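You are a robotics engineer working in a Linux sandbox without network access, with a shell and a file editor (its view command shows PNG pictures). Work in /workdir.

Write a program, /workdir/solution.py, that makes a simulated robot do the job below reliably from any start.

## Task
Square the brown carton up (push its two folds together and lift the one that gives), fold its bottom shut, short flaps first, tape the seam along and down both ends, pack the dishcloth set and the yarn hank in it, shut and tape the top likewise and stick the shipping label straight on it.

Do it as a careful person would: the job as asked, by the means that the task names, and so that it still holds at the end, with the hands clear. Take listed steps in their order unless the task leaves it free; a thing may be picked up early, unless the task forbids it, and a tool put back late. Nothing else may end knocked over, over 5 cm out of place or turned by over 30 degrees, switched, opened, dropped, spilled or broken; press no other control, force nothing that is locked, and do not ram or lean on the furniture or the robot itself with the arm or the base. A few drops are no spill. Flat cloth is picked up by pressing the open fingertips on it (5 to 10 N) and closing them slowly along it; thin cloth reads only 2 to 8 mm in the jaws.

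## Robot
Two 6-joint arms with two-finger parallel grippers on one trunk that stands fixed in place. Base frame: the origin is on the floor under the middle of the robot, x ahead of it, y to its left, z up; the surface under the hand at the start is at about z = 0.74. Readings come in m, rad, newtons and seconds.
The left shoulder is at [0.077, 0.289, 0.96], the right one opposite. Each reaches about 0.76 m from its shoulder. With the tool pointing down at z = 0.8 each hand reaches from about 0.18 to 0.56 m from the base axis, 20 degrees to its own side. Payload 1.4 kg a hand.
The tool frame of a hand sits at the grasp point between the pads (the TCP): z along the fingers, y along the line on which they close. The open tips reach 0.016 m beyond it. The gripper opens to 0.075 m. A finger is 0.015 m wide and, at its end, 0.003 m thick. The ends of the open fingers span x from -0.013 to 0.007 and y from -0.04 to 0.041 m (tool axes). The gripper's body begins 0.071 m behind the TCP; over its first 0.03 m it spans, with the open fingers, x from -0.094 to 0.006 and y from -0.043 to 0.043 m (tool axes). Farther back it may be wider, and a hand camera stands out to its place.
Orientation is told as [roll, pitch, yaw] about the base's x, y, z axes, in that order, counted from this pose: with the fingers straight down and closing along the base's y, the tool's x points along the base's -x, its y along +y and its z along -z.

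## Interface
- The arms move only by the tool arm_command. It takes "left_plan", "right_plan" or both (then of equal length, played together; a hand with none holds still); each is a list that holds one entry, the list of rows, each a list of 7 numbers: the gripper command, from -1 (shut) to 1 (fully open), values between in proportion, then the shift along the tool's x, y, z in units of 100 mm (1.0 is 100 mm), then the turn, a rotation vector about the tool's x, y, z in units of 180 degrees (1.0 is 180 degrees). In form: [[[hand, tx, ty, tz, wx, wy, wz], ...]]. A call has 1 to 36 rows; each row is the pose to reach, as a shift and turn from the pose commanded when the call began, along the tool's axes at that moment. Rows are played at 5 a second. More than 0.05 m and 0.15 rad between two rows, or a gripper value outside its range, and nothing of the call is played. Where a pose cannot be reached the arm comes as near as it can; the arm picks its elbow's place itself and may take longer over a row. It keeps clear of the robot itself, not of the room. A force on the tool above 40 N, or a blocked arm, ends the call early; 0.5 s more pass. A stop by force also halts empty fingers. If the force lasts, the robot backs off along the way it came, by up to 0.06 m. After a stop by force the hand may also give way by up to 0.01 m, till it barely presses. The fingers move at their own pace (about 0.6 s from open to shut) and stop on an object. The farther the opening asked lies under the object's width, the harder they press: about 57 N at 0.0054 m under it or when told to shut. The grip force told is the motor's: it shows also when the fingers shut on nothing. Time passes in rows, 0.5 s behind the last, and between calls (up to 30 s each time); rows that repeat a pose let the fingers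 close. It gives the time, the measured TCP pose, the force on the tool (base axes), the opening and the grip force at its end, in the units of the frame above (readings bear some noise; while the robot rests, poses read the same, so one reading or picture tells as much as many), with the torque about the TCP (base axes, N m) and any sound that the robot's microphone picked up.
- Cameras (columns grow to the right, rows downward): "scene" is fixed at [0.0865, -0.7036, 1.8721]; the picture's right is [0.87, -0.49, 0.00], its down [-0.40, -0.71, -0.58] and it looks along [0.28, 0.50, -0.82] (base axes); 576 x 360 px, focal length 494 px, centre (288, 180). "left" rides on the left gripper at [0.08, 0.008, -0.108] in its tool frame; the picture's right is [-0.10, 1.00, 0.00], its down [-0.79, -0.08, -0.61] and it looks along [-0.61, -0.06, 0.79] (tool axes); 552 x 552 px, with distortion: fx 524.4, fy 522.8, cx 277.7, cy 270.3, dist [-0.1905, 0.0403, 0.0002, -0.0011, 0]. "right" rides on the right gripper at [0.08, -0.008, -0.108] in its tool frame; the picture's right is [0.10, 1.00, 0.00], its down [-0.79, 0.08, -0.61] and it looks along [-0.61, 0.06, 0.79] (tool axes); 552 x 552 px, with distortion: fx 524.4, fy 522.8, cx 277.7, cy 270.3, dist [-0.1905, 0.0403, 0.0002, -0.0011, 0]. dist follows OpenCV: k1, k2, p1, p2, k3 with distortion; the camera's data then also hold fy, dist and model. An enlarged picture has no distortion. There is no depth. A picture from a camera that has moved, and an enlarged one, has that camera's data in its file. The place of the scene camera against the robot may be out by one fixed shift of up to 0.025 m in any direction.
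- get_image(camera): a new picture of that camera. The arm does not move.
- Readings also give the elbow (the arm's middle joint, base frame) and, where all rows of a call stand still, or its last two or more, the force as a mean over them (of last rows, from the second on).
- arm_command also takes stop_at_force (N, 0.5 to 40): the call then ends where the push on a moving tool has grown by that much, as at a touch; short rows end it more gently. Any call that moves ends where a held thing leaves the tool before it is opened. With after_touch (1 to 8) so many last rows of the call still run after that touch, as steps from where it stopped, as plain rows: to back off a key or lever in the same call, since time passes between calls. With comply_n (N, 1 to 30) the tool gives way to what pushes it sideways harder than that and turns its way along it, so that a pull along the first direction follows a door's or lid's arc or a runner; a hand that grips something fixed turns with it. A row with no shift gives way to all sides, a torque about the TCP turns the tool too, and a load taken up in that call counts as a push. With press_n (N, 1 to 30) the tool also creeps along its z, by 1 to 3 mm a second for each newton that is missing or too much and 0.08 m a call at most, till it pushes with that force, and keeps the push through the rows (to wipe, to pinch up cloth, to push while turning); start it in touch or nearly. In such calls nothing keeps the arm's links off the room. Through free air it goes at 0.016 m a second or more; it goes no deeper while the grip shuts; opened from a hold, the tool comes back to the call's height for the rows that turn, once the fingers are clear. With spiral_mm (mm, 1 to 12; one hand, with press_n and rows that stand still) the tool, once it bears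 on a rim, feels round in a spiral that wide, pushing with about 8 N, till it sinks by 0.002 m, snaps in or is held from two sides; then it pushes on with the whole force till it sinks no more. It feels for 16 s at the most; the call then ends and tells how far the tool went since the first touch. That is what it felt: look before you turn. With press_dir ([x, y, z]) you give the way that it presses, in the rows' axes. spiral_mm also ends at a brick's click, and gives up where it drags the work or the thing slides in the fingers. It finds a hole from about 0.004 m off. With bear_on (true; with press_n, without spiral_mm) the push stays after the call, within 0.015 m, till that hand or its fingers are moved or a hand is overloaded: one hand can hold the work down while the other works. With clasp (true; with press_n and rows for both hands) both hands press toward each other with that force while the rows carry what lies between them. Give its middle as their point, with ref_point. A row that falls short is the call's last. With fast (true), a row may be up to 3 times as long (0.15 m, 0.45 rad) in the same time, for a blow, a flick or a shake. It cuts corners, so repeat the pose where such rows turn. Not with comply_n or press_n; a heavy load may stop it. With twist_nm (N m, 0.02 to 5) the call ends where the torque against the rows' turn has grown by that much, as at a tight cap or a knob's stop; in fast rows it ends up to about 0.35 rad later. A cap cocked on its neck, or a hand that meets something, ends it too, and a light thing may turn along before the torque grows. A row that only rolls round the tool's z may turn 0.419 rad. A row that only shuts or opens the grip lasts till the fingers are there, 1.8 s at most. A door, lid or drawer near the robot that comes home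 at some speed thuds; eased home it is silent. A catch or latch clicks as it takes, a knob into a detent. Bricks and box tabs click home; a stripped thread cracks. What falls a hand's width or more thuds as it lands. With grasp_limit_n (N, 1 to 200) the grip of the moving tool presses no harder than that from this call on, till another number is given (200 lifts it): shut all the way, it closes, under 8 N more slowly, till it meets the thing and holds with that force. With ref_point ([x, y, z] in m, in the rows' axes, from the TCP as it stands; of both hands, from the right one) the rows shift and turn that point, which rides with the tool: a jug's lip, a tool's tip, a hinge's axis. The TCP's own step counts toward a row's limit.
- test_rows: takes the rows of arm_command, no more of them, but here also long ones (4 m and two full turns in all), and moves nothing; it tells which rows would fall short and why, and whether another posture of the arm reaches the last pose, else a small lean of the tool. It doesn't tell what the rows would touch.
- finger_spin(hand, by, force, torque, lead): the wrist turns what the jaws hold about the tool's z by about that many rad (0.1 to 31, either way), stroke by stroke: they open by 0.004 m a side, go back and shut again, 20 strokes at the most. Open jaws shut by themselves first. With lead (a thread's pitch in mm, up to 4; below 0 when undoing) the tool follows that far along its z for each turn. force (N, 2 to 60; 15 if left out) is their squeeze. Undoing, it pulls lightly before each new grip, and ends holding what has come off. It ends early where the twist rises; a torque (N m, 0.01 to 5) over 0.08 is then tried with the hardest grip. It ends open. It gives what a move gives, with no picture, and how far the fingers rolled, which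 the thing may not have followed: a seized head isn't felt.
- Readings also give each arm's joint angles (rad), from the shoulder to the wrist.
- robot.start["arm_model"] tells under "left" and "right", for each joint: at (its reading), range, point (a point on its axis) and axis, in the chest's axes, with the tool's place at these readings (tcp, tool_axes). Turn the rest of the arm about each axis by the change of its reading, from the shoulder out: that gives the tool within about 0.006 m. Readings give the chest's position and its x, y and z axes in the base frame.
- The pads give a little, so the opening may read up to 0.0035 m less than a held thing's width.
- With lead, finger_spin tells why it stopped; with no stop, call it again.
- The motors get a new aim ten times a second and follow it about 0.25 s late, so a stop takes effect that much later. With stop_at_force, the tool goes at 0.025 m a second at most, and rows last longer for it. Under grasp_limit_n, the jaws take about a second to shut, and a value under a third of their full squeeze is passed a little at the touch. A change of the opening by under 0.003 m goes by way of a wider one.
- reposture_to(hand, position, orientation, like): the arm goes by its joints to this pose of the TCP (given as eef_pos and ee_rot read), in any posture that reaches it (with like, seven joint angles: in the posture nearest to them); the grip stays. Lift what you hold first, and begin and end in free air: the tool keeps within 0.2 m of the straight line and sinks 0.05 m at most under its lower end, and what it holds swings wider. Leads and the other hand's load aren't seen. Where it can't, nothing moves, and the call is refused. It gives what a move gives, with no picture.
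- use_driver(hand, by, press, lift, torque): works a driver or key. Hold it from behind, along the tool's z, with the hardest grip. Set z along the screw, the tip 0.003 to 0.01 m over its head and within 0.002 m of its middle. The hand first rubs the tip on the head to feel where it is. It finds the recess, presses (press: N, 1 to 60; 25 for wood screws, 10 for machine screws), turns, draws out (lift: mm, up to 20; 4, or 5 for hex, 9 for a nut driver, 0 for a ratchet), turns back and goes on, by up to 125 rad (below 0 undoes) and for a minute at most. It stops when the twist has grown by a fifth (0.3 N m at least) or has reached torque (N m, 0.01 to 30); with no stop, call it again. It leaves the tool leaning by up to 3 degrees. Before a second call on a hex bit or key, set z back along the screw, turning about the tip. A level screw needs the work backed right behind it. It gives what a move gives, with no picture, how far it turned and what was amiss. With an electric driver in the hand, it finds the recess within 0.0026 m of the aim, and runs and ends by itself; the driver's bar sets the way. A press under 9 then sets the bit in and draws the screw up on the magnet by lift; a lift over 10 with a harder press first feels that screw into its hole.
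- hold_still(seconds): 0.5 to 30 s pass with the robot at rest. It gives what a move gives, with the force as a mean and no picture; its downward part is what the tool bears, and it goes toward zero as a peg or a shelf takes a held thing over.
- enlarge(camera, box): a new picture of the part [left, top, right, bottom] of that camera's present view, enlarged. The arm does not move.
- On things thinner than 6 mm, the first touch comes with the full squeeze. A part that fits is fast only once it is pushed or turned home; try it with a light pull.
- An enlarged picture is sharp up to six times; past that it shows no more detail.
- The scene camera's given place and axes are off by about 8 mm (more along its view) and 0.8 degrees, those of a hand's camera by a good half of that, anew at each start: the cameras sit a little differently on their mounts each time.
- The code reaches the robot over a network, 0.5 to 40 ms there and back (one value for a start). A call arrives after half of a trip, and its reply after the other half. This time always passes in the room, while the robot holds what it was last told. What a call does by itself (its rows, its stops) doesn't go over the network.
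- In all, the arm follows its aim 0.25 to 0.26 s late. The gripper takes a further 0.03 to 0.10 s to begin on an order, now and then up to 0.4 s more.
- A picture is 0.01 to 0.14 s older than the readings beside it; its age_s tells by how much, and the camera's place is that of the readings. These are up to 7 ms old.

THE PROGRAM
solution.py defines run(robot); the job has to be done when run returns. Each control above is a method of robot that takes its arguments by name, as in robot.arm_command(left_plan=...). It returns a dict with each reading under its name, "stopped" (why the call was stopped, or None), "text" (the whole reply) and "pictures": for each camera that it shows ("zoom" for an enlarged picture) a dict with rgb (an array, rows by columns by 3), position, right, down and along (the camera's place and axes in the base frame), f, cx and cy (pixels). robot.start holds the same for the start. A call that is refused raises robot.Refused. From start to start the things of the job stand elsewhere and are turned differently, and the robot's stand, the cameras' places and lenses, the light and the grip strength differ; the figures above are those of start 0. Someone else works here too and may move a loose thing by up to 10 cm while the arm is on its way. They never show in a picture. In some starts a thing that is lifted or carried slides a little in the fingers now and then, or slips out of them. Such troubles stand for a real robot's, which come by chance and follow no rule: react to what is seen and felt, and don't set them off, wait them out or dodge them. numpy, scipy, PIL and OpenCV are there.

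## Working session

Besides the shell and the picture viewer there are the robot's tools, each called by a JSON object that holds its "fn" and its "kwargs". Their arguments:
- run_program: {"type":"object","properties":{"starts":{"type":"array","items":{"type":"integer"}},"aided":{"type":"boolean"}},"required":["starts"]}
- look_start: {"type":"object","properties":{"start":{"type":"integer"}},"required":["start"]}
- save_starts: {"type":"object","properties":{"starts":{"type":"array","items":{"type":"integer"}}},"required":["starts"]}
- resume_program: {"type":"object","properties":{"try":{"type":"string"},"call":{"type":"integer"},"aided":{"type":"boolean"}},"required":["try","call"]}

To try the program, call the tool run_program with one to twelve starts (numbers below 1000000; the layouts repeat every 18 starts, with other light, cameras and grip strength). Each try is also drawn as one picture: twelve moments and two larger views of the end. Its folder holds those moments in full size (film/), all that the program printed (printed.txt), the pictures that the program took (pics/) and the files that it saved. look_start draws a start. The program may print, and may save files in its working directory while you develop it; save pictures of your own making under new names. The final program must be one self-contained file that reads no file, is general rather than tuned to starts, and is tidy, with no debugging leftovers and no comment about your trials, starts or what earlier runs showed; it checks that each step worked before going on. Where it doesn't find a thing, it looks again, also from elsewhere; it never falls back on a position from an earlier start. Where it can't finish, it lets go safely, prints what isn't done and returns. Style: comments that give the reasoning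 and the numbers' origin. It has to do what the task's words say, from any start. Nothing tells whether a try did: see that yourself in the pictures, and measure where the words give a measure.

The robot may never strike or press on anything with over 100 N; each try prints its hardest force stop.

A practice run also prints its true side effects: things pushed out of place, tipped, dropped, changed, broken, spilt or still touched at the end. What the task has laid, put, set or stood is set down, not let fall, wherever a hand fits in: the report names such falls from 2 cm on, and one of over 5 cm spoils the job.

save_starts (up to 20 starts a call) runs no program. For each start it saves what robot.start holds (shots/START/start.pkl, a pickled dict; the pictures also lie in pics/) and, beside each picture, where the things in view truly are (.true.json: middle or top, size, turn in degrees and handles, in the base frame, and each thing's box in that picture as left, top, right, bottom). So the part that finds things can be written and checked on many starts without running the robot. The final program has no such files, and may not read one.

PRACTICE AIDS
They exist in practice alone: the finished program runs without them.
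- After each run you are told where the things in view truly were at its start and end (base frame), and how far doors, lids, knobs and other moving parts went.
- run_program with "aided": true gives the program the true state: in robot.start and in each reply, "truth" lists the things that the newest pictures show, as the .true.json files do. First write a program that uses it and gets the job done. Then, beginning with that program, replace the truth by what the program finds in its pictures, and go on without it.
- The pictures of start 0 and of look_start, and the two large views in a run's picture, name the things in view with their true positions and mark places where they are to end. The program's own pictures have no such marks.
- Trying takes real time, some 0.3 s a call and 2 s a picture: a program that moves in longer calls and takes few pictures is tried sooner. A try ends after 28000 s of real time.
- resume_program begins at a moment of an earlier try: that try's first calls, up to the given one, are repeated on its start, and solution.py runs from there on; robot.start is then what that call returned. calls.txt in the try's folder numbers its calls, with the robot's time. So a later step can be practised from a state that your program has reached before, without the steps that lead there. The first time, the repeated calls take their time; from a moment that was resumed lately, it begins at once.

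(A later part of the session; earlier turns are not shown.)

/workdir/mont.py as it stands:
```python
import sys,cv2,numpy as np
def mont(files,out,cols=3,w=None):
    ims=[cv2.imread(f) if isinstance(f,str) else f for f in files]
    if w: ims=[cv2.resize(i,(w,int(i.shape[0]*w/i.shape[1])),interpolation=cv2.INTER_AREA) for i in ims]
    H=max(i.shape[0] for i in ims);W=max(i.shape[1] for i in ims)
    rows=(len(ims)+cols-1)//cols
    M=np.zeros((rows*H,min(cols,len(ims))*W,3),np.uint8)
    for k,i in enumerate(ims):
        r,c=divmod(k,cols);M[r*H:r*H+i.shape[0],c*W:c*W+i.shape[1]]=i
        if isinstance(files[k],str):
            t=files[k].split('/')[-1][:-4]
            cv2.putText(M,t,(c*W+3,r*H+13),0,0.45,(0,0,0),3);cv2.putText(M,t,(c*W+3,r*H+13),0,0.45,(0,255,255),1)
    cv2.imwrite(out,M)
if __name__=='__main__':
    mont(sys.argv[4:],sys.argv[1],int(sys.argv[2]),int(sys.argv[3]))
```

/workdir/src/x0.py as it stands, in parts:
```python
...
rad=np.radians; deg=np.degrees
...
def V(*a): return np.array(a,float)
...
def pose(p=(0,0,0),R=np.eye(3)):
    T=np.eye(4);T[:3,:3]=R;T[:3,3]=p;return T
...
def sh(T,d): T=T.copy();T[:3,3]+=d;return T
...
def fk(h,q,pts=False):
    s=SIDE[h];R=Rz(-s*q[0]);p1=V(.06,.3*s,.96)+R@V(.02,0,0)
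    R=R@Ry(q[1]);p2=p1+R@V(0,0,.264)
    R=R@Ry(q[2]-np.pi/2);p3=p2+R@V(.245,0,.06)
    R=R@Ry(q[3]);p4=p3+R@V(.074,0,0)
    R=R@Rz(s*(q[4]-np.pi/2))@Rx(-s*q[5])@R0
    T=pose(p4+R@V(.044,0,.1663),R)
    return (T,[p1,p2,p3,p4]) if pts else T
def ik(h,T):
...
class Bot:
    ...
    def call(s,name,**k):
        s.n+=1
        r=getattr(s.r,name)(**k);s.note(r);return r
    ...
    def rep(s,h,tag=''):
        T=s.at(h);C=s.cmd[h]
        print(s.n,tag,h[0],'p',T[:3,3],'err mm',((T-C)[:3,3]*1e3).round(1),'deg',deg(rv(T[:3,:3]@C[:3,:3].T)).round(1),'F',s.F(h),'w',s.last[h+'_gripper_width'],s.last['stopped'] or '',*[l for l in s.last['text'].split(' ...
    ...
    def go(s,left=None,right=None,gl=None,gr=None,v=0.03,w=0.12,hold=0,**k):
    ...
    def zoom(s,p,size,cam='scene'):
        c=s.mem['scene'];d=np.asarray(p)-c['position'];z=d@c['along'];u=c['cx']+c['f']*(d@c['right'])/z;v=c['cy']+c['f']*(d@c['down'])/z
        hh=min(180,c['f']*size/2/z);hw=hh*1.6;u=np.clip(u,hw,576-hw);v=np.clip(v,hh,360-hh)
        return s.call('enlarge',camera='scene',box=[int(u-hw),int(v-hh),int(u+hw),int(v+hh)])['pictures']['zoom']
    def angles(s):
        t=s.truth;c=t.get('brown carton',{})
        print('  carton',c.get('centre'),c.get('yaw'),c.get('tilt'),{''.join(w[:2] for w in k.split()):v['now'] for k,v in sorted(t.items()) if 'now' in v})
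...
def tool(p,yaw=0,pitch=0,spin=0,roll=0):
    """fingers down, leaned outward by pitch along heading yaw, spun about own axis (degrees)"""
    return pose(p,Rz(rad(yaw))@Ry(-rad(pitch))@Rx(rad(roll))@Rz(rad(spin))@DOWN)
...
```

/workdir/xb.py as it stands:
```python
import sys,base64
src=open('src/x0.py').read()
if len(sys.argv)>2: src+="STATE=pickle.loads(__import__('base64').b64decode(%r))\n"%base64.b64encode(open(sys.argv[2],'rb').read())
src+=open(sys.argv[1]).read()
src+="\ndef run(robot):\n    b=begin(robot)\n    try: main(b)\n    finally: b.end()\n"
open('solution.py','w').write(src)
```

{"fn": "run_program", "kwargs": {"starts": [4], "aided": true}}

```text
start 4: the program ran to its end; ended at 13 s after 18 calls; force stops 0; side effects: none; picture: runs/004_start4/film.png
truly, at the start (base frame, m): brown carton middle [0.463, 0.165, 0.742], turned -90.0 degrees; dishcloth set middle [0.412, 0.483, 0.765], turned -130.0 degrees; brown carton inside top [0.418, 0.165, 0.818], turned -90.0 degrees; yarn hank middle [0.565, 0.487, 0.766], turned -111.0 degrees; shipping label middle [0.588, -0.26, 0.815], turned -90.0 degrees; brown carton back bottom flap middle [0.374, 0.015, 0.751], turned to 0.0 degrees (shut 90.0, open 0.0); brown carton left bottom flap middle [0.378, 0.2, 0.748], turned to 0.0 degrees (shut 90.0, open 0.0); brown carton front bottom flap middle [0.374, 0.165, 0.742], turned to 0.0 degrees (shut 90.0, open 0.0); brown carton left wall middle [0.463, 0.2, 0.748], turned to 2.0 degrees (shut 90.0, open 0.0); brown carton back wall middle [0.463, 0.015, 0.751], turned to 178.0 degrees (shut 90.0, open 0.0); brown carton left top flap middle [0.548, 0.2, 0.748], turned to 0.0 degrees (shut 90.0, open 0.0); brown carton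 front top flap middle [0.552, 0.165, 0.742], turned to 0.0 degrees (shut 90.0, open 0.0); brown carton back top flap middle [0.552, 0.015, 0.751], turned to 0.0 degrees (shut 90.0, open 0.0); red tape gun middle [0.397, -0.284, 0.769], turned -80.0 degrees
truly, at the end (base frame, m): dishcloth set middle [0.412, 0.483, 0.765], turned -130.0 degrees; brown carton inside top [0.418, 0.165, 0.818], turned -90.0 degrees; yarn hank middle [0.565, 0.487, 0.766], turned -111.0 degrees; shipping label middle [0.588, -0.26, 0.815], turned -90.0 degrees; brown carton left bottom flap middle [0.378, 0.2, 0.748], turned to 0.0 degrees (shut 90.0, open 0.0); brown carton right wall middle [0.463, -0.02, 0.744], turned to 2.0 degrees (shut 90.0, open 0.0); red tape gun middle [0.397, -0.284, 0.769], turned -80.0 degrees; brown carton right bottom flap middle [0.378, -0.02, 0.744], turned to -0.0 degrees (shut 90.0, open 0.0); brown carton front bottom flap middle [0.374, 0.165, 0.742], turned to 0.0 degrees (shut 90.0, open 0.0); brown carton back wall middle [0.463, 0.015, 0.751], turned to 178.0 degrees (shut 90.0, open 0.0); brown carton right top flap middle [0.548, -0.02, 0.744], turned to -0.0 degrees (shut 90.0, open 0.0); brown carton left wall middle [0.463, 0.2, 0.748], turned to 2.0 degrees (shut 90.0, open 0.0); label feeder middle [0.614, -0.26, 0.777], turned -90.0 degrees; brown carton back bottom flap middle [0.374, 0.015, 0.751], turned to 0.0 degrees (shut 90.0, open 0.0); brown carton back top flap middle [0.552, 0.015, 0.751], turned to 0.0 degrees (shut 90.0, open 0.0); brown carton left top flap middle [0.548, 0.2, 0.748], turned to 0.0 degrees (shut 90.0, open 0.0)
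truly, parts that move: brown carton back bottom flap turns from 90 (shut) to 0 (open) degrees: 0 at the start, 0 to 0 on the way, 0 at the end; brown carton left bottom flap turns from 90 (shut) to 0 (open) degrees: 0 at the start, 0 to 0 on the way, 0 at the end; brown carton front bottom flap turns from 90 (shut) to 0 (open) degrees: 0 at the start, 0 to 0 on the way, 0 at the end; brown carton left wall turns from 90 (shut) to 0 (open) degrees: 2 at the start, 2 to 2 on the way, 2 at the end; brown carton back wall turns from 90 (shut) to 0 (open) degrees: 178 at the start, 178 to 178 on the way, 178 at the end; brown carton left top flap turns from 90 (shut) to 0 (open) degrees: 0 at the start, 0 to 0 on the way, 0 at the end; brown carton front top flap turns from 90 (shut) to 0 (open) degrees: 0 at the start, 0 to 0 on the way, 0 at the end; brown carton back top flap turns from 90 (shut) to 0 (open) degrees: 0 at the start, 0 to 0 on the way, 0 at the end
unreachable right [-0.2127  1.6181  0.2402  2.1448  1.7332 -0.1379] -0.8907083190180176
unreachable right [-0.6042  1.4919  0.2402  2.0354  1.2526 -0.5968] -0.49936664840617917
```

```bash
cd /workdir; cat > last.sh <<'E'
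#!/bin/bash
# montage of pictures of the latest run: last.sh cols width [pattern]
R=${RUN:-$(ls -d runs/* | sort -V | tail -1)}
python3 mont.py v/a.png ${1:-3} ${2:-0} $(ls $R/pics/*.png | grep -v '/000_' | grep -E "${3:-.}" | sort -V)
E
chmod +x last.sh; ls runs/004_start4 runs/004_start4/pics; ./last.sh 4 480
```

```text
runs/004_start4:
calls.txt
film
film.png
log.pkl
pics
printed.txt
solution.py

runs/004_start4/pics:
000_left.json
000_left.png
000_right.json
000_right.png
000_scene.json
000_scene.png
003_right.json
003_right.png
004_zoom.json
004_zoom.png
006_right.json
006_right.png
007_zoom.json
007_zoom.png
013_left.json
013_left.png
015_left.json
015_left.png
018_left.json
018_left.png
020_left.json
020_left.png
```

View /workdir/v/a.png

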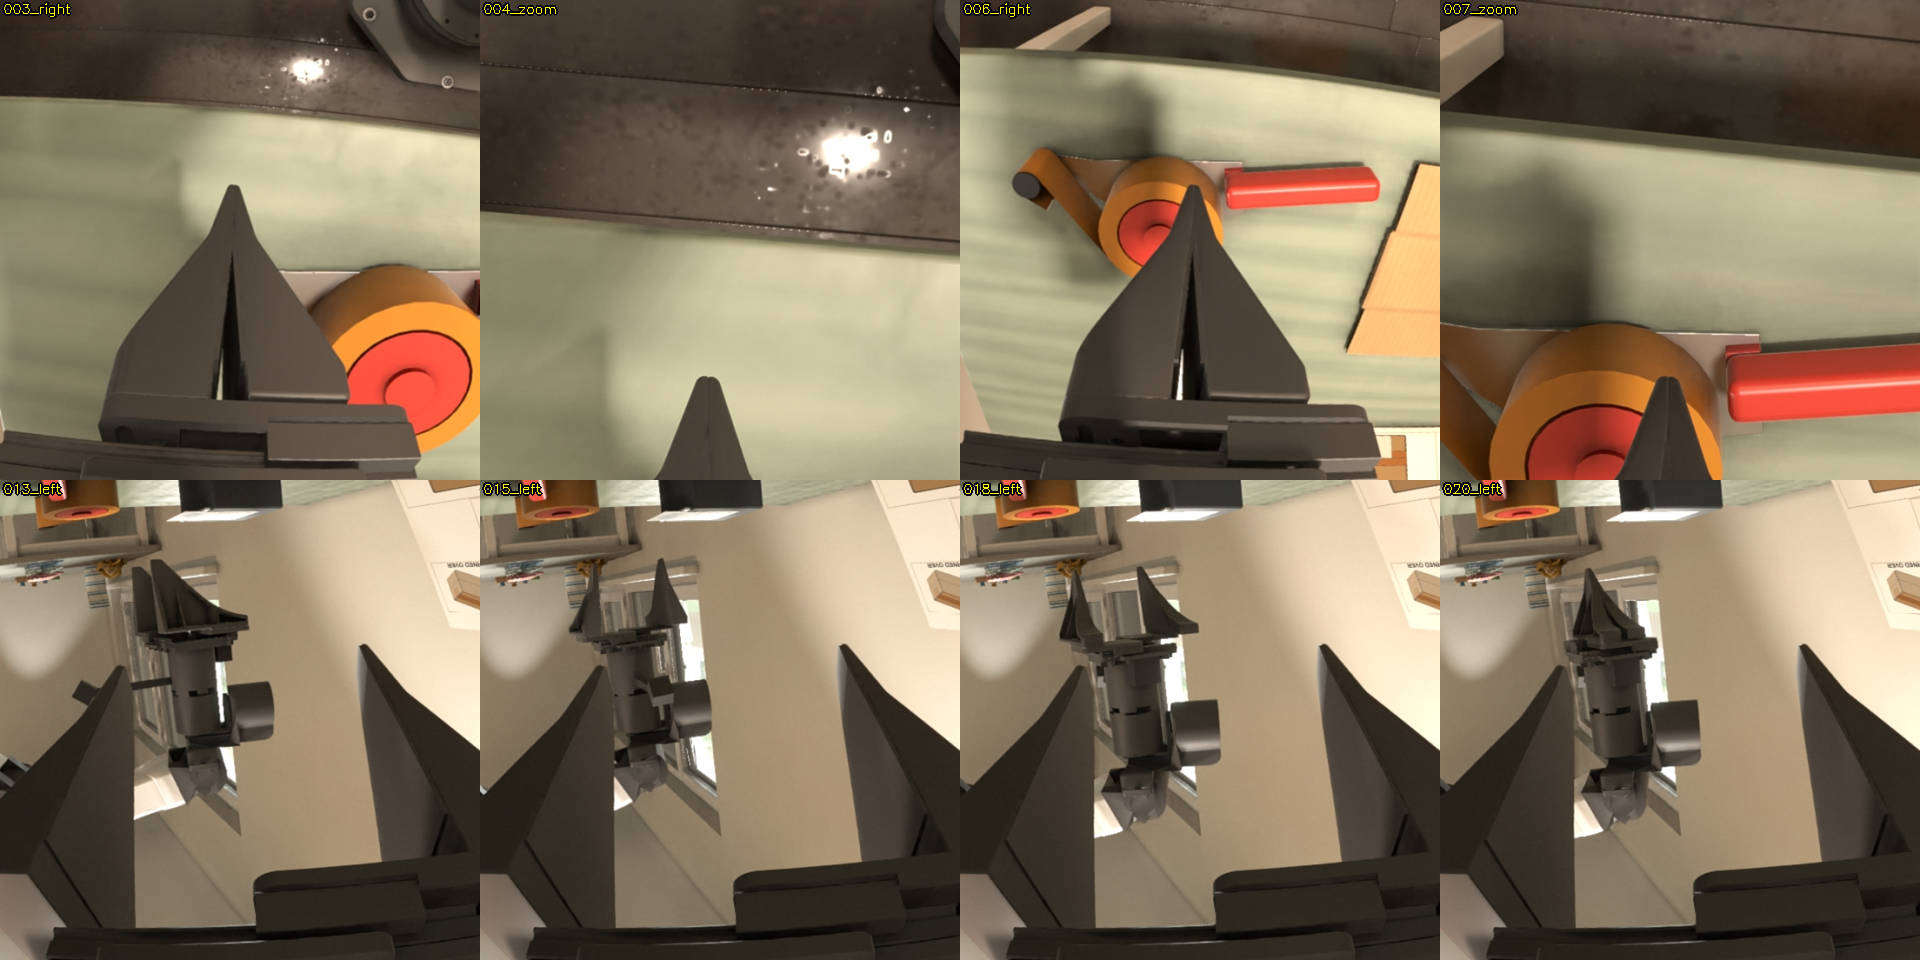

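```bash
cd /workdir; cat > exp/e2.py <<'E'
def tip(p,**k):
    T=tool(p,**k);return T@pose((0.003,0,-0.016))
def main(b):
    x=0.413
    b.go(gr=-1,gl=-1)
    L=lambda y,z,r=-35:tip((x,y,TZ+z),roll=r)
    R=lambda y,z,r=40:tip((x,y,TZ+z),roll=r)
    b.go(L(0.29,0.08),R(-0.115,0.08))
    for z in (0.02,0.01,0.005,0,-0.005,-0.01,-0.015,-0.004):
        b.go(L(0.29,z),R(-0.115,z),v=0.01,hold=3);b.rep('left',z);b.rep('right',z)
    b.zoom((x,0.05,0.8),0.35)
    b.go(L(0.279,-0.004),R(-0.095,-0.003),v=0.005);b.rep('left');b.rep('right');b.zoom((x,0.05,0.8),0.35);b.angles()
    for a in (10,20,35,50,70,90):
        a=rad(a)
        b.go(right=R(0.055-0.15*np.cos(a)+0.006*np.cos(a),min(0.15*np.sin(a)-0.008,0.13)),v=0.007);b.rep('right',deg(a));b.zoom((x,0.05,0.8),0.35);b.angles()
    b.go(right=R(-0.1,0.16),v=0.01);b.zoom((x,0.05,0.8),0.35);b.angles()
    b.call('hold_still',seconds=5);b.angles()
E
python3 xb.py exp/e2.py
```

```text
(no output)
```

{"fn": "run_program", "kwargs": {"starts": [5], "aided": true}}

```text
start 5: the program ran to its end; ended at 36 s after 28 calls; force stops 0; side effects: none; picture: runs/005_start5/film.png
truly, at the start (base frame, m): brown carton middle [0.413, 0.165, 0.742], turned -90.0 degrees; dishcloth set middle [0.332, 0.506, 0.765], turned -108.0 degrees; brown carton inside top [0.368, 0.165, 0.818], turned -90.0 degrees; yarn hank middle [0.62, 0.214, 0.766], turned 124.0 degrees; shipping label middle [0.538, -0.26, 0.815], turned -90.0 degrees; brown carton back bottom flap middle [0.324, 0.015, 0.751], turned to 0.0 degrees (shut 90.0, open 0.0); brown carton right bottom flap middle [0.328, -0.02, 0.744], turned to -0.0 degrees (shut 90.0, open 0.0); brown carton left bottom flap middle [0.328, 0.2, 0.748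], turned to 0.0 degrees (shut 90.0, open 0.0); brown carton left wall middle [0.413, 0.2, 0.748], turned to 2.0 degrees (shut 90.0, open 0.0); brown carton back wall middle [0.413, 0.015, 0.751], turned to 178.0 degrees (shut 90.0, open 0.0); brown carton right wall middle [0.413, -0.02, 0.744], turned to 2.0 degrees (shut 90.0, open 0.0); brown carton front bottom flap middle [0.324, 0.165, 0.742], turned to 0.0 degrees (shut 90.0, open 0.0); brown carton left top flap middle [0.498, 0.2, 0.748], turned to 0.0 degrees (shut 90.0, open 0.0); brown carton front top flap middle [0.502, 0.165, 0.742], turned to 0.0 degrees (shut 90.0, open 0.0); brown carton back top flap middle [0.502, 0.015, 0.751], turned to 0.0 degrees (shut 90.0, open 0.0); brown carton right top flap middle [0.498, -0.02, 0.744], turned to -0.0 degrees (shut 90.0, open 0.0)
truly, at the end (base frame, m): brown carton middle [0.412, 0.174, 0.742], turned -91.0 degrees; dishcloth set middle [0.332, 0.506, 0.765], turned -108.0 degrees; brown carton inside top [0.368, 0.175, 0.818], turned -91.0 degrees; yarn hank middle [0.62, 0.214, 0.766], turned 124.0 degrees; shipping label middle [0.538, -0.26, 0.815], turned -90.0 degrees; brown carton left wall middle [0.413, 0.209, 0.748], turned to 2.0 degrees (shut 90.0, open 0.0); brown carton left top flap middle [0.498, 0.208, 0.748], turned to 0.0 degrees (shut 90.0, open 0.0); brown carton left bottom flap middle [0.328, 0.21, 0.748], turned to 0.0 degrees (shut 90.0, open 0.0); brown carton front top flap middle [0.501, 0.173, 0.742], turned to 0.0 degrees (shut 90.0, open 0.0); brown carton front bottom flap middle [0.324, 0.175, 0.742], turned to 0.0 degrees (shut 90.0, open 0.0); brown carton right wall middle [0.41, -0.011, 0.744], turned to 2.0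 degrees (shut 90.0, open 0.0); brown carton back wall middle [0.411, 0.024, 0.751], turned to 178.0 degrees (shut 90.0, open 0.0); brown carton right bottom flap middle [0.325, -0.01, 0.744], turned to -0.0 degrees (shut 90.0, open 0.0); brown carton right top flap middle [0.495, -0.012, 0.744], turned to -0.0 degrees (shut 90.0, open 0.0); brown carton back bottom flap middle [0.322, 0.025, 0.751], turned to 0.0 degrees (shut 90.0, open 0.0); brown carton back top flap middle [0.499, 0.023, 0.751], turned to 0.0 degrees (shut 90.0, open 0.0)
truly, parts that move: brown carton back bottom flap turns from 90 (shut) to 0 (open) degrees: 0 at the start, 0 to 0 on the way, 0 at the end; brown carton right bottom flap turns from 90 (shut) to 0 (open) degrees: -0 at the start, -0 to -0 on the way, -0 at the end; brown carton left bottom flap turns from 90 (shut) to 0 (open) degrees: 0 at the start, 0 to 0 on the way, 0 at the end; brown carton left wall turns from 90 (shut) to 0 (open) degrees: 2 at the start, 2 to 2 on the way, 2 at the end; brown carton back wall turns from 90 (shut) to 0 (open) degrees: 178 at the start, 178 to 178 on the way, 178 at the end; brown carton right wall turns from 90 (shut) to 0 (open) degrees: 2 at the start, 2 to 2 on the way, 2 at the end; brown carton front bottom flap turns from 90 (shut) to 0 (open) degrees: 0 at the start, 0 to 0 on the way, 0 at the end; brown carton left top flap turns from 90 (shut) to 0 (open) degrees: 0 at the start, 0 to 0 on the way, 0 at the end
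1  0.4] F [ 1.2 -0.7  0.2] w 0.0 
  carton [0.413, 0.166, 0.742] -90.0 0 {'babofl': 0.0, 'batofl': 0.0, 'bawa': 178.0, 'frbofl': 0.0, 'frtofl': 0.0, 'lebofl': 0.0, 'letofl': 0.0, 'lewa': 2.0, 'ribofl': -0.0, 'ritofl': -0.0, 'riwa': 2.0}
14 10.0 r p [ 0.4054 -0.1003  0.7619] err mm [-4.6 -3.2 -8.4] deg [-0.1  0.9  0.2] F [ 1.5  0.  -1.7] w 0.0 
  carton [0.412, 0.171, 0.745] -91.0 1 {'babofl': 0.0, 'batofl': 0.0, 'bawa': 178.0, 'frbofl': 0.0, 'frtofl': 0.0, 'lebofl': 0.0, 'letofl': 0.0, 'lewa': 2.0, 'ribofl': -0.0, 'ritofl': -0.0, 'riwa': 2.0}
16 20.0 r p [ 0.4066 -0.0942  0.7885] err mm [-3.4 -3.6 -7.1] deg [0.1 0.8 0.2] F [-0.1 -0.1 -1.1] w 0.0 
  carton [0.412, 0.174, 0.742] -91.0 0 {'babofl': 0.0, 'batofl': 0.0, 'bawa': 178.0, 'frbofl': 0.0, 'frtofl': 0.0, 'lebofl': 0.0, 'letofl': 0.0, 'lewa': 2.0, 'ribofl': -0.0, 'ritofl': -0.0, 'riwa': 2.0}
18 35.0 r p [ 0.4046 -0.0755  0.8219] err mm [-5.4 -2.3 -8.4] deg [0.2 1.  0.2] F [ 0.8 -0.4 -1.6] w 0.0 
  carton [0.412, 0.174, 0.742] -91.0 0 {'babofl': 0.0, 'batofl': 0.0, 'bawa': 178.0, 'frbofl': 0.0, 'frtofl': 0.0, 'lebofl': 0.0, 'letofl': 0.0, 'lewa': 2.0, 'ribofl': -0.0, 'ritofl': -0.0, 'riwa': 2.0}
20 50.0 r p [ 0.4064 -0.0498  0.8487] err mm [ -3.6  -2.  -10.5] deg [0.1 1.  0.2] F [ 0.6 -0.2 -1.1] w 0.0 
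  carton [0.412, 0.174, 0.742] -91.0 0 {'babofl': 0.0, 'batofl': 0.0, 'bawa': 178.0, 'frbofl': 0.0, 'frtofl': 0.0, 'lebofl': 0.0, 'letofl': 0.0, 'lewa': 2.0, 'ribofl': -0.0, 'ritofl': -0.0, 'riwa': 2.0}
22 70.0 r p [ 0.4078 -0.0069  0.8761] err mm [-2.2 -2.4 -6.2] deg [0.1 0.5 0.2] F [-0.6 -0.1 -0.2] w 0.0 
  carton [0.412, 0.174, 0.742] -91.0 0 {'babofl': 0.0, 'batofl': 0.0, 'bawa': 178.0, 'frbofl': 0.0, 'frtofl': 0.0, 'lebofl': 0.0, 'letofl': 0.0, 'lewa': 2.0, 'ribofl': -0.0, 'ritofl': -0.0, 'riwa': 2.0}
24 90.0 r p [0.4096 0.0415 0.8861] err mm [-0.4 -3.2  3.8] deg [0.4 0.  0.3] F [-2.  -1.5 -0.4] w 0.0 
  carton [0.412, 0.174, 0.742] -91.0 0 {'babofl': 0.0, 'batofl': 0.0, 'bawa': 178.0, 'frbofl': 0.0, 'frtofl': 0.0, 'lebofl': 0.0, 'letofl': 0.0, 'lewa': 2.0, 'ribofl': -0.0, 'ritofl': -0.0, 'riwa': 2.0}
  carton [0.412, 0.174, 0.742] -91.0 0 {'babofl': 0.0, 'batofl': 0.0, 'bawa': 178.0, 'frbofl': 0.0, 'frtofl': 0.0, 'lebofl': 0.0, 'letofl': 0.0, 'lewa': 2.0, 'ribofl': -0.0, 'ritofl': -0.0, 'riwa': 2.0}
  carton [0.412, 0.174, 0.742] -91.0 0 {'babofl': 0.0, 'batofl': 0.0, 'bawa': 178.0, 'frbofl': 0.0, 'frtofl': 0.0, 'lebofl': 0.0, 'letofl': 0.0, 'lewa': 2.0, 'ribofl': -0.0, 'ritofl': -0.0, 'riwa': 2.0}
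```

```bash
cd /workdir; cat > pr.sh <<'E'
#!/bin/bash
R=${RUN:-$(ls -d runs/* | sort -V | tail -1)}
cat $R/printed.txt
E
chmod +x pr.sh; ./pr.sh; ./last.sh 3 500
```

```text
3 0.02 l p [0.4125 0.2999 0.7788] err mm [2.5 0.7 5.7] deg [ 0.7 -0.4 -0.1] F [ 0.8 -0.1  0.6] w 0.0 
3 0.02 r p [ 0.4125 -0.1249  0.777 ] err mm [2.5 0.4 4.7] deg [-0.7 -0.4 -0.3] F [-0.2  0.2  0.3] w 0.0 
4 0.01 l p [0.4124 0.3    0.7682] err mm [2.4 0.8 5.1] deg [ 0.7 -0.4 -0.1] F [-0.2 -0.2  1.7] w 0.0 
4 0.01 r p [ 0.4124 -0.1247  0.7665] err mm [2.4 0.6 4.2] deg [-0.7 -0.5 -0.3] F [-0.1  0.7  1.6] w 0.0 
5 0.005 l p [0.4125 0.3002 0.7637] err mm [2.5 1.  5.6] deg [ 0.7 -0.4 -0.1] F [ 0.8 -1.   0.7] w 0.0 
5 0.005 r p [ 0.4115 -0.125   0.7604] err mm [1.5 0.3 3.1] deg [-0.7 -0.2 -0.3] F [ 0.1 -0.2  0.2] w 0.0 
6 0 l p [0.4123 0.3003 0.7591] err mm [2.3 1.1 6. ] deg [ 0.6 -0.4 -0.2] F [-0.2 -1.   1.5] w 0.0 
6 0 r p [ 0.4111 -0.1251  0.7555] err mm [1.1 0.2 3.2] deg [-0.7 -0.1 -0.3] F [-1.1  0.4  1.1] w 0.0 
7 -0.005 l p [0.4128 0.3003 0.754 ] err mm [2.8 1.1 5.9] deg [ 0.6 -0.5 -0.1] F [-1.  -0.3  2.7] w 0.0 
7 -0.005 r p [ 0.4112 -0.1246  0.7513] err mm [1.2 0.7 4. ] deg [-0.6 -0.2 -0.3] F [ 0.8 -0.6  2.3] w 0.0 
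8 -0.01 l p [0.4131 0.3004 0.7536] err mm [ 3.1  1.2 10.5] deg [ 0.5 -0.6  0. ] F [-0.7 -0.6  2.9] w 0.0 
8 -0.01 r p [ 0.4111 -0.1243  0.7511] err mm [1.1 1.  8.8] deg [-0.   0.  -0.3] F [-1.7 -1.1  3.4] w 0.0 
9 -0.015 l p [0.4133 0.2998 0.7531] err mm [ 3.3  0.6 15. ] deg [ 0.1 -0.7  0.1] F [-0.4  1.2  6. ] w 0.0 
9 -0.015 r p [ 0.4108 -0.1239  0.7506] err mm [ 0.8  1.4 13.3] deg [ 1.   0.2 -0.4] F [-1.7 -1.4  5.3] w 0.0 
10 -0.004 l p [0.4129 0.2994 0.754 ] err mm [2.9 0.2 4.9] deg [-0.  -0.5  0.1] F [-0.2 -0.7  1.6] w 0.0 
10 -0.004 r p [ 0.4108 -0.1238  0.7507] err mm [0.8 1.5 2.4] deg [ 1.   0.2 -0.4] F [-0.4 -1.   1.2] w 0.0 
12  l p [0.4135 0.2977 0.7538] err mm [3.5 9.5 4.7] deg [ 0.1 -0.5  0.6] F [1.4 5.8 4.2] w 0.0 
12  r p [ 0.4085 -0.1056  0.7513] err mm [-1.5 -0.3  2. ] deg [ 0.2 -0.1  0.4] F [ 1.2 -0.7  0.2] w 0.0 
  carton [0.413, 0.166, 0.742] -90.0 0 {'babofl': 0.0, 'batofl': 0.0, 'bawa': 178.0, 'frbofl': 0.0, 'frtofl': 0.0, 'lebofl': 0.0, 'letofl': 0.0, 'lewa': 2.0, 'ribofl': -0.0, 'ritofl': -0.0, 'riwa': 2.0}
14 10.0 r p [ 0.4054 -0.1003  0.7619] err mm [-4.6 -3.2 -8.4] deg [-0.1  0.9  0.2] F [ 1.5  0.  -1.7] w 0.0 
  carton [0.412, 0.171, 0.745] -91.0 1 {'babofl': 0.0, 'batofl': 0.0, 'bawa': 178.0, 'frbofl': 0.0, 'frtofl': 0.0, 'lebofl': 0.0, 'letofl': 0.0, 'lewa': 2.0, 'ribofl': -0.0, 'ritofl': -0.0, 'riwa': 2.0}
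16 20.0 r p [ 0.4066 -0.0942  0.7885] err mm [-3.4 -3.6 -7.1] deg [0.1 0.8 0.2] F [-0.1 -0.1 -1.1] w 0.0 
  carton [0.412, 0.174, 0.742] -91.0 0 {'babofl': 0.0, 'batofl': 0.0, 'bawa': 178.0, 'frbofl': 0.0, 'frtofl': 0.0, 'lebofl': 0.0, 'letofl': 0.0, 'lewa': 2.0, 'ribofl': -0.0, 'ritofl': -0.0, 'riwa': 2.0}
18 35.0 r p [ 0.4046 -0.0755  0.8219] err mm [-5.4 -2.3 -8.4] deg [0.2 1.  0.2] F [ 0.8 -0.4 -1.6] w 0.0 
  carton [0.412, 0.174, 0.742] -91.0 0 {'babofl': 0.0, 'batofl': 0.0, 'bawa': 178.0, 'frbofl': 0.0, 'frtofl': 0.0, 'lebofl': 0.0, 'letofl': 0.0, 'lewa': 2.0, 'ribofl': -0.0, 'ritofl': -0.0, 'riwa': 2.0}
20 50.0 r p [ 0.4064 -0.0498  0.8487] err mm [ -3.6  -2.  -10.5] deg [0.1 1.  0.2] F [ 0.6 -0.2 -1.1] w 0.0 
  carton [0.412, 0.174, 0.742] -91.0 0 {'babofl': 0.0, 'batofl': 0.0, 'bawa': 178.0, 'frbofl': 0.0, 'frtofl': 0.0, 'lebofl': 0.0, 'letofl': 0.0, 'lewa': 2.0, 'ribofl': -0.0, 'ritofl': -0.0, 'riwa': 2.0}
22 70.0 r p [ 0.4078 -0.0069  0.8761] err mm [-2.2 -2.4 -6.2] deg [0.1 0.5 0.2] F [-0.6 -0.1 -0.2] w 0.0 
  carton [0.412, 0.174, 0.742] -91.0 0 {'babofl': 0.0, 'batofl': 0.0, 'bawa': 178.0, 'frbofl': 0.0, 'frtofl': 0.0, 'lebofl': 0.0, 'letofl': 0.0, 'lewa': 2.0, 'ribofl': -0.0, 'ritofl': -0.0, 'riwa': 2.0}
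24 90.0 r p [0.4096 0.0415 0.8861] err mm [-0.4 -3.2  3.8] deg [0.4 0.  0.3] F [-2.  -1.5 -0.4] w 0.0 
  carton [0.412, 0.174, 0.742] -91.0 0 {'babofl': 0.0, 'batofl': 0.0, 'bawa': 178.0, 'frbofl': 0.0, 'frtofl': 0.0, 'lebofl': 0.0, 'letofl': 0.0, 'lewa': 2.0, 'ribofl': -0.0, 'ritofl': -0.0, 'riwa': 2.0}
  carton [0.412, 0.174, 0.742] -91.0 0 {'babofl': 0.0, 'batofl': 0.0, 'bawa': 178.0, 'frbofl': 0.0, 'frtofl': 0.0, 'lebofl': 0.0, 'letofl': 0.0, 'lewa': 2.0, 'ribofl': -0.0, 'ritofl': -0.0, 'riwa': 2.0}
  carton [0.412, 0.174, 0.742] -91.0 0 {'babofl': 0.0, 'batofl': 0.0, 'bawa': 178.0, 'frbofl': 0.0, 'frtofl': 0.0, 'lebofl': 0.0, 'letofl': 0.0, 'lewa': 2.0, 'ribofl': -0.0, 'ritofl': -0.0, 'riwa': 2.0}
```

View /workdir/v/a.png

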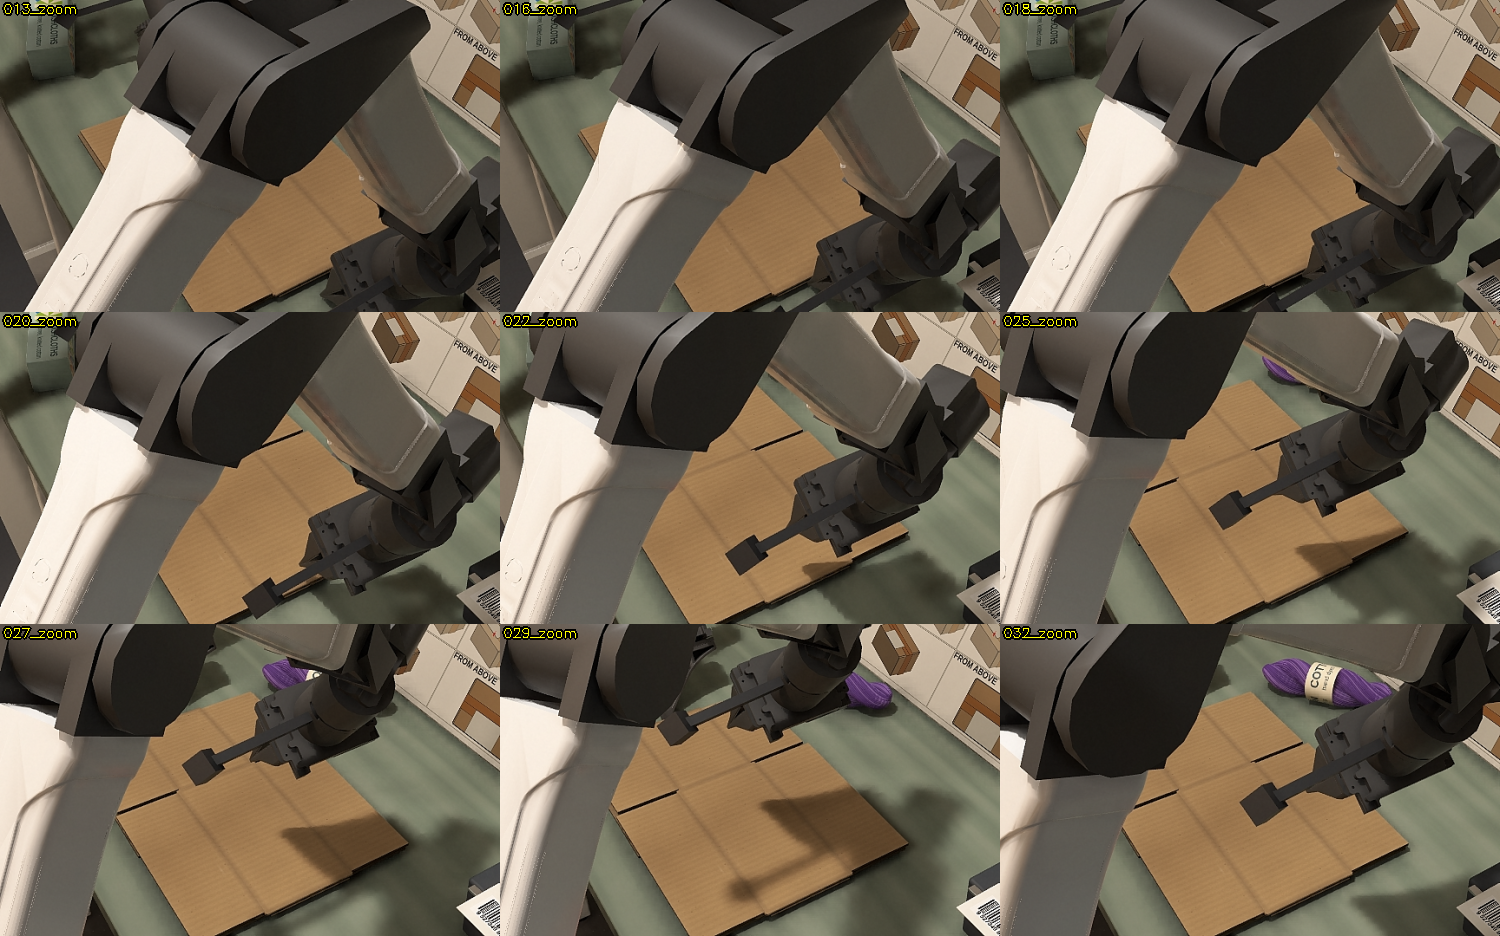

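```bash
cd /workdir; cat >> src/x0.py <<'E'
def jac(h,q):
    T=fk(h,q);J=np.zeros((6,6))
    for j in range(6):
        d=q.copy();d[j]+=1e-5;U=fk(h,d);J[:3,j]=(U-T)[:3,3]/1e-5;D=U[:3,:3]@T[:3,:3].T;J[3:,j]=V(D[2,1],D[0,2],D[1,0])/1e-5
    return J
E
cat > exp/e3.py <<'E'
def tip(p,**k):
    T=tool(p,**k);return T@pose((0.003,0,-0.016))
def main(b):
    rng=np.random.default_rng(0)
    b.go(gr=-1,gl=-1)
    for i in range(14):
        while 1:
            Ts=[tool((rng.uniform(.3,.55),s*rng.uniform(.15,.35),rng.uniform(.88,1.0)),rng.uniform(-30,30),rng.uniform(0,50),rng.uniform(-40,40),rng.uniform(-30,30)) for s in(1,-1)]
            if ik('left',Ts[0])[1]>.1 and ik('right',Ts[1])[1]>.1: break
        b.go(*Ts,v=[0.03,0.01][i%2],w=[.12,.05][i%2],hold=2)
    L=lambda d:tip(V(0.33,0.35,TZ)+d,roll=-20,pitch=20)
    R=lambda d:tip(V(0.50,-0.15,TZ)+d,roll=20,pitch=20)
    b.go(L(V(0,0,.15)),R(V(0,0,.15)));b.go(L(V(0,0,.01)),R(V(0,0,.01)))
    for d in ((0,0,-.02),(0,0,-.05),(.02,0,-.05),(-.02,0,-.05),(0,0.02,-.05),(0,-.02,-.05),(0,0,0.02)):
        b.go(L(V(*d)),R(V(*d)),v=0.01,hold=6);b.rep('left',d);b.rep('right',d)
    r=b.go(right=R(V(0,0,-.03)),v=0.005,stop_at_force=5);b.rep('right');print(r['text'])
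    b.go(right=sh(b.cmd['right'],V(0,0,0.05)),hold=2);b.rep('right')
    b.go(right=sh(b.cmd['right'],V(0,0,-0.03)),hold=2);b.rep('right')
E
python3 - <<'E'
s=open('/workdir/xb.py').read()
s=s.replace('src+=open(sys.argv[1]).read()','src+="import builtins\\n_out=open(\'out.txt\',\'w\')\\ndef print(*a): builtins.print(*a,file=_out,flush=True)\\n"\nsrc+=open(sys.argv[1]).read()')
open('/workdir/xb.py','w').write(s)
E
sed -i 's#printed.txt#out.txt#' pr.sh; python3 xb.py exp/e3.py
```

```text
(no output)
```

{"fn": "run_program", "kwargs": {"starts": [5]}}

```text
start 5: the program ran to its end; ended at 83 s after 28 calls; force stops 5, the hardest at 54 N; side effects: none; picture: runs/006_start5/film.png
truly, at the start (base frame, m): brown carton middle [0.413, 0.165, 0.742], turned -90.0 degrees; dishcloth set middle [0.332, 0.506, 0.765], turned -108.0 degrees; brown carton inside top [0.368, 0.165, 0.818], turned -90.0 degrees; yarn hank middle [0.62, 0.214, 0.766], turned 124.0 degrees; shipping label middle [0.538, -0.26, 0.815], turned -90.0 degrees; brown carton back bottom flap middle [0.324, 0.015, 0.751], turned to 0.0 degrees (shut 90.0, open 0.0); brown carton right bottom flap middle [0.328, -0.02, 0.744], turned to -0.0 degrees (shut 90.0, open 0.0); brown carton left bottom flap middle [0.328, 0.2, 0.748], turned to 0.0 degrees (shut 90.0, open 0.0); brown carton left wall middle [0.413, 0.2, 0.748], turned to 2.0 degrees (shut 90.0, open 0.0); brown carton back wall middle [0.413, 0.015, 0.751], turned to 178.0 degrees (shut 90.0, open 0.0); brown carton right wall middle [0.413, -0.02, 0.744], turned to 2.0 degrees (shut 90.0, open 0.0); brown carton front bottom flap middle [0.324, 0.165, 0.742], turned to 0.0 degrees (shut 90.0, open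 0.0); brown carton left top flap middle [0.498, 0.2, 0.748], turned to 0.0 degrees (shut 90.0, open 0.0); brown carton front top flap middle [0.502, 0.165, 0.742], turned to 0.0 degrees (shut 90.0, open 0.0); brown carton back top flap middle [0.502, 0.015, 0.751], turned to 0.0 degrees (shut 90.0, open 0.0); brown carton right top flap middle [0.498, -0.02, 0.744], turned to -0.0 degrees (shut 90.0, open 0.0)
truly, at the end (base frame, m): brown carton middle [0.413, 0.165, 0.742], turned -90.0 degrees; dishcloth set middle [0.332, 0.506, 0.765], turned -108.0 degrees; brown carton inside top [0.368, 0.165, 0.818], turned -90.0 degrees; yarn hank middle [0.62, 0.214, 0.766], turned 124.0 degrees; shipping label middle [0.538, -0.26, 0.815], turned -90.0 degrees; label feeder middle [0.564, -0.26, 0.777], turned -90.0 degrees; brown carton right top flap middle [0.498, -0.02, 0.744], turned to -0.0 degrees (shut 90.0, open 0.0); brown carton left bottom flap middle [0.328, 0.2, 0.748], turned to 0.0 degrees (shut 90.0, open 0.0); brown carton right wall middle [0.413, -0.02, 0.744], turned to 2.0 degrees (shut 90.0, open 0.0); brown carton back top flap middle [0.502, 0.015, 0.751], turned to 0.0 degrees (shut 90.0, open 0.0); brown carton left wall middle [0.413, 0.2, 0.748], turned to 2.0 degrees (shut 90.0, open 0.0); brown carton front bottom flap middle [0.324, 0.165, 0.742], turned to 0.0 degrees (shut 90.0, open 0.0); brown carton back wall middle [0.413, 0.015, 0.751], turned to 178.0 degrees (shut 90.0, open 0.0); red tape gun middle [0.347, -0.284, 0.769], turned -80.0 degrees; brown carton right bottom flap middle [0.328, -0.02, 0.744], turned to -0.0 degrees (shut 90.0, open 0.0); brown carton left top flap middle [0.498, 0.2, 0.748], turned to 0.0 degrees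 (shut 90.0, open 0.0)
truly, parts that move: brown carton back bottom flap turns from 90 (shut) to 0 (open) degrees: 0 at the start, 0 to 0 on the way, 0 at the end; brown carton right bottom flap turns from 90 (shut) to 0 (open) degrees: -0 at the start, -0 to -0 on the way, -0 at the end; brown carton left bottom flap turns from 90 (shut) to 0 (open) degrees: 0 at the start, 0 to 0 on the way, 0 at the end; brown carton left wall turns from 90 (shut) to 0 (open) degrees: 2 at the start, 2 to 2 on the way, 2 at the end; brown carton back wall turns from 90 (shut) to 0 (open) degrees: 178 at the start, 178 to 178 on the way, 178 at the end; brown carton right wall turns from 90 (shut) to 0 (open) degrees: 2 at the start, 2 to 2 on the way, 2 at the end; brown carton front bottom flap turns from 90 (shut) to 0 (open) degrees: 0 at the start, 0 to 0 on the way, 0 at the end; brown carton left top flap turns from 90 (shut) to 0 (open) degrees: 0 at the start, 0 to 0 on the way, 0 at the end
```

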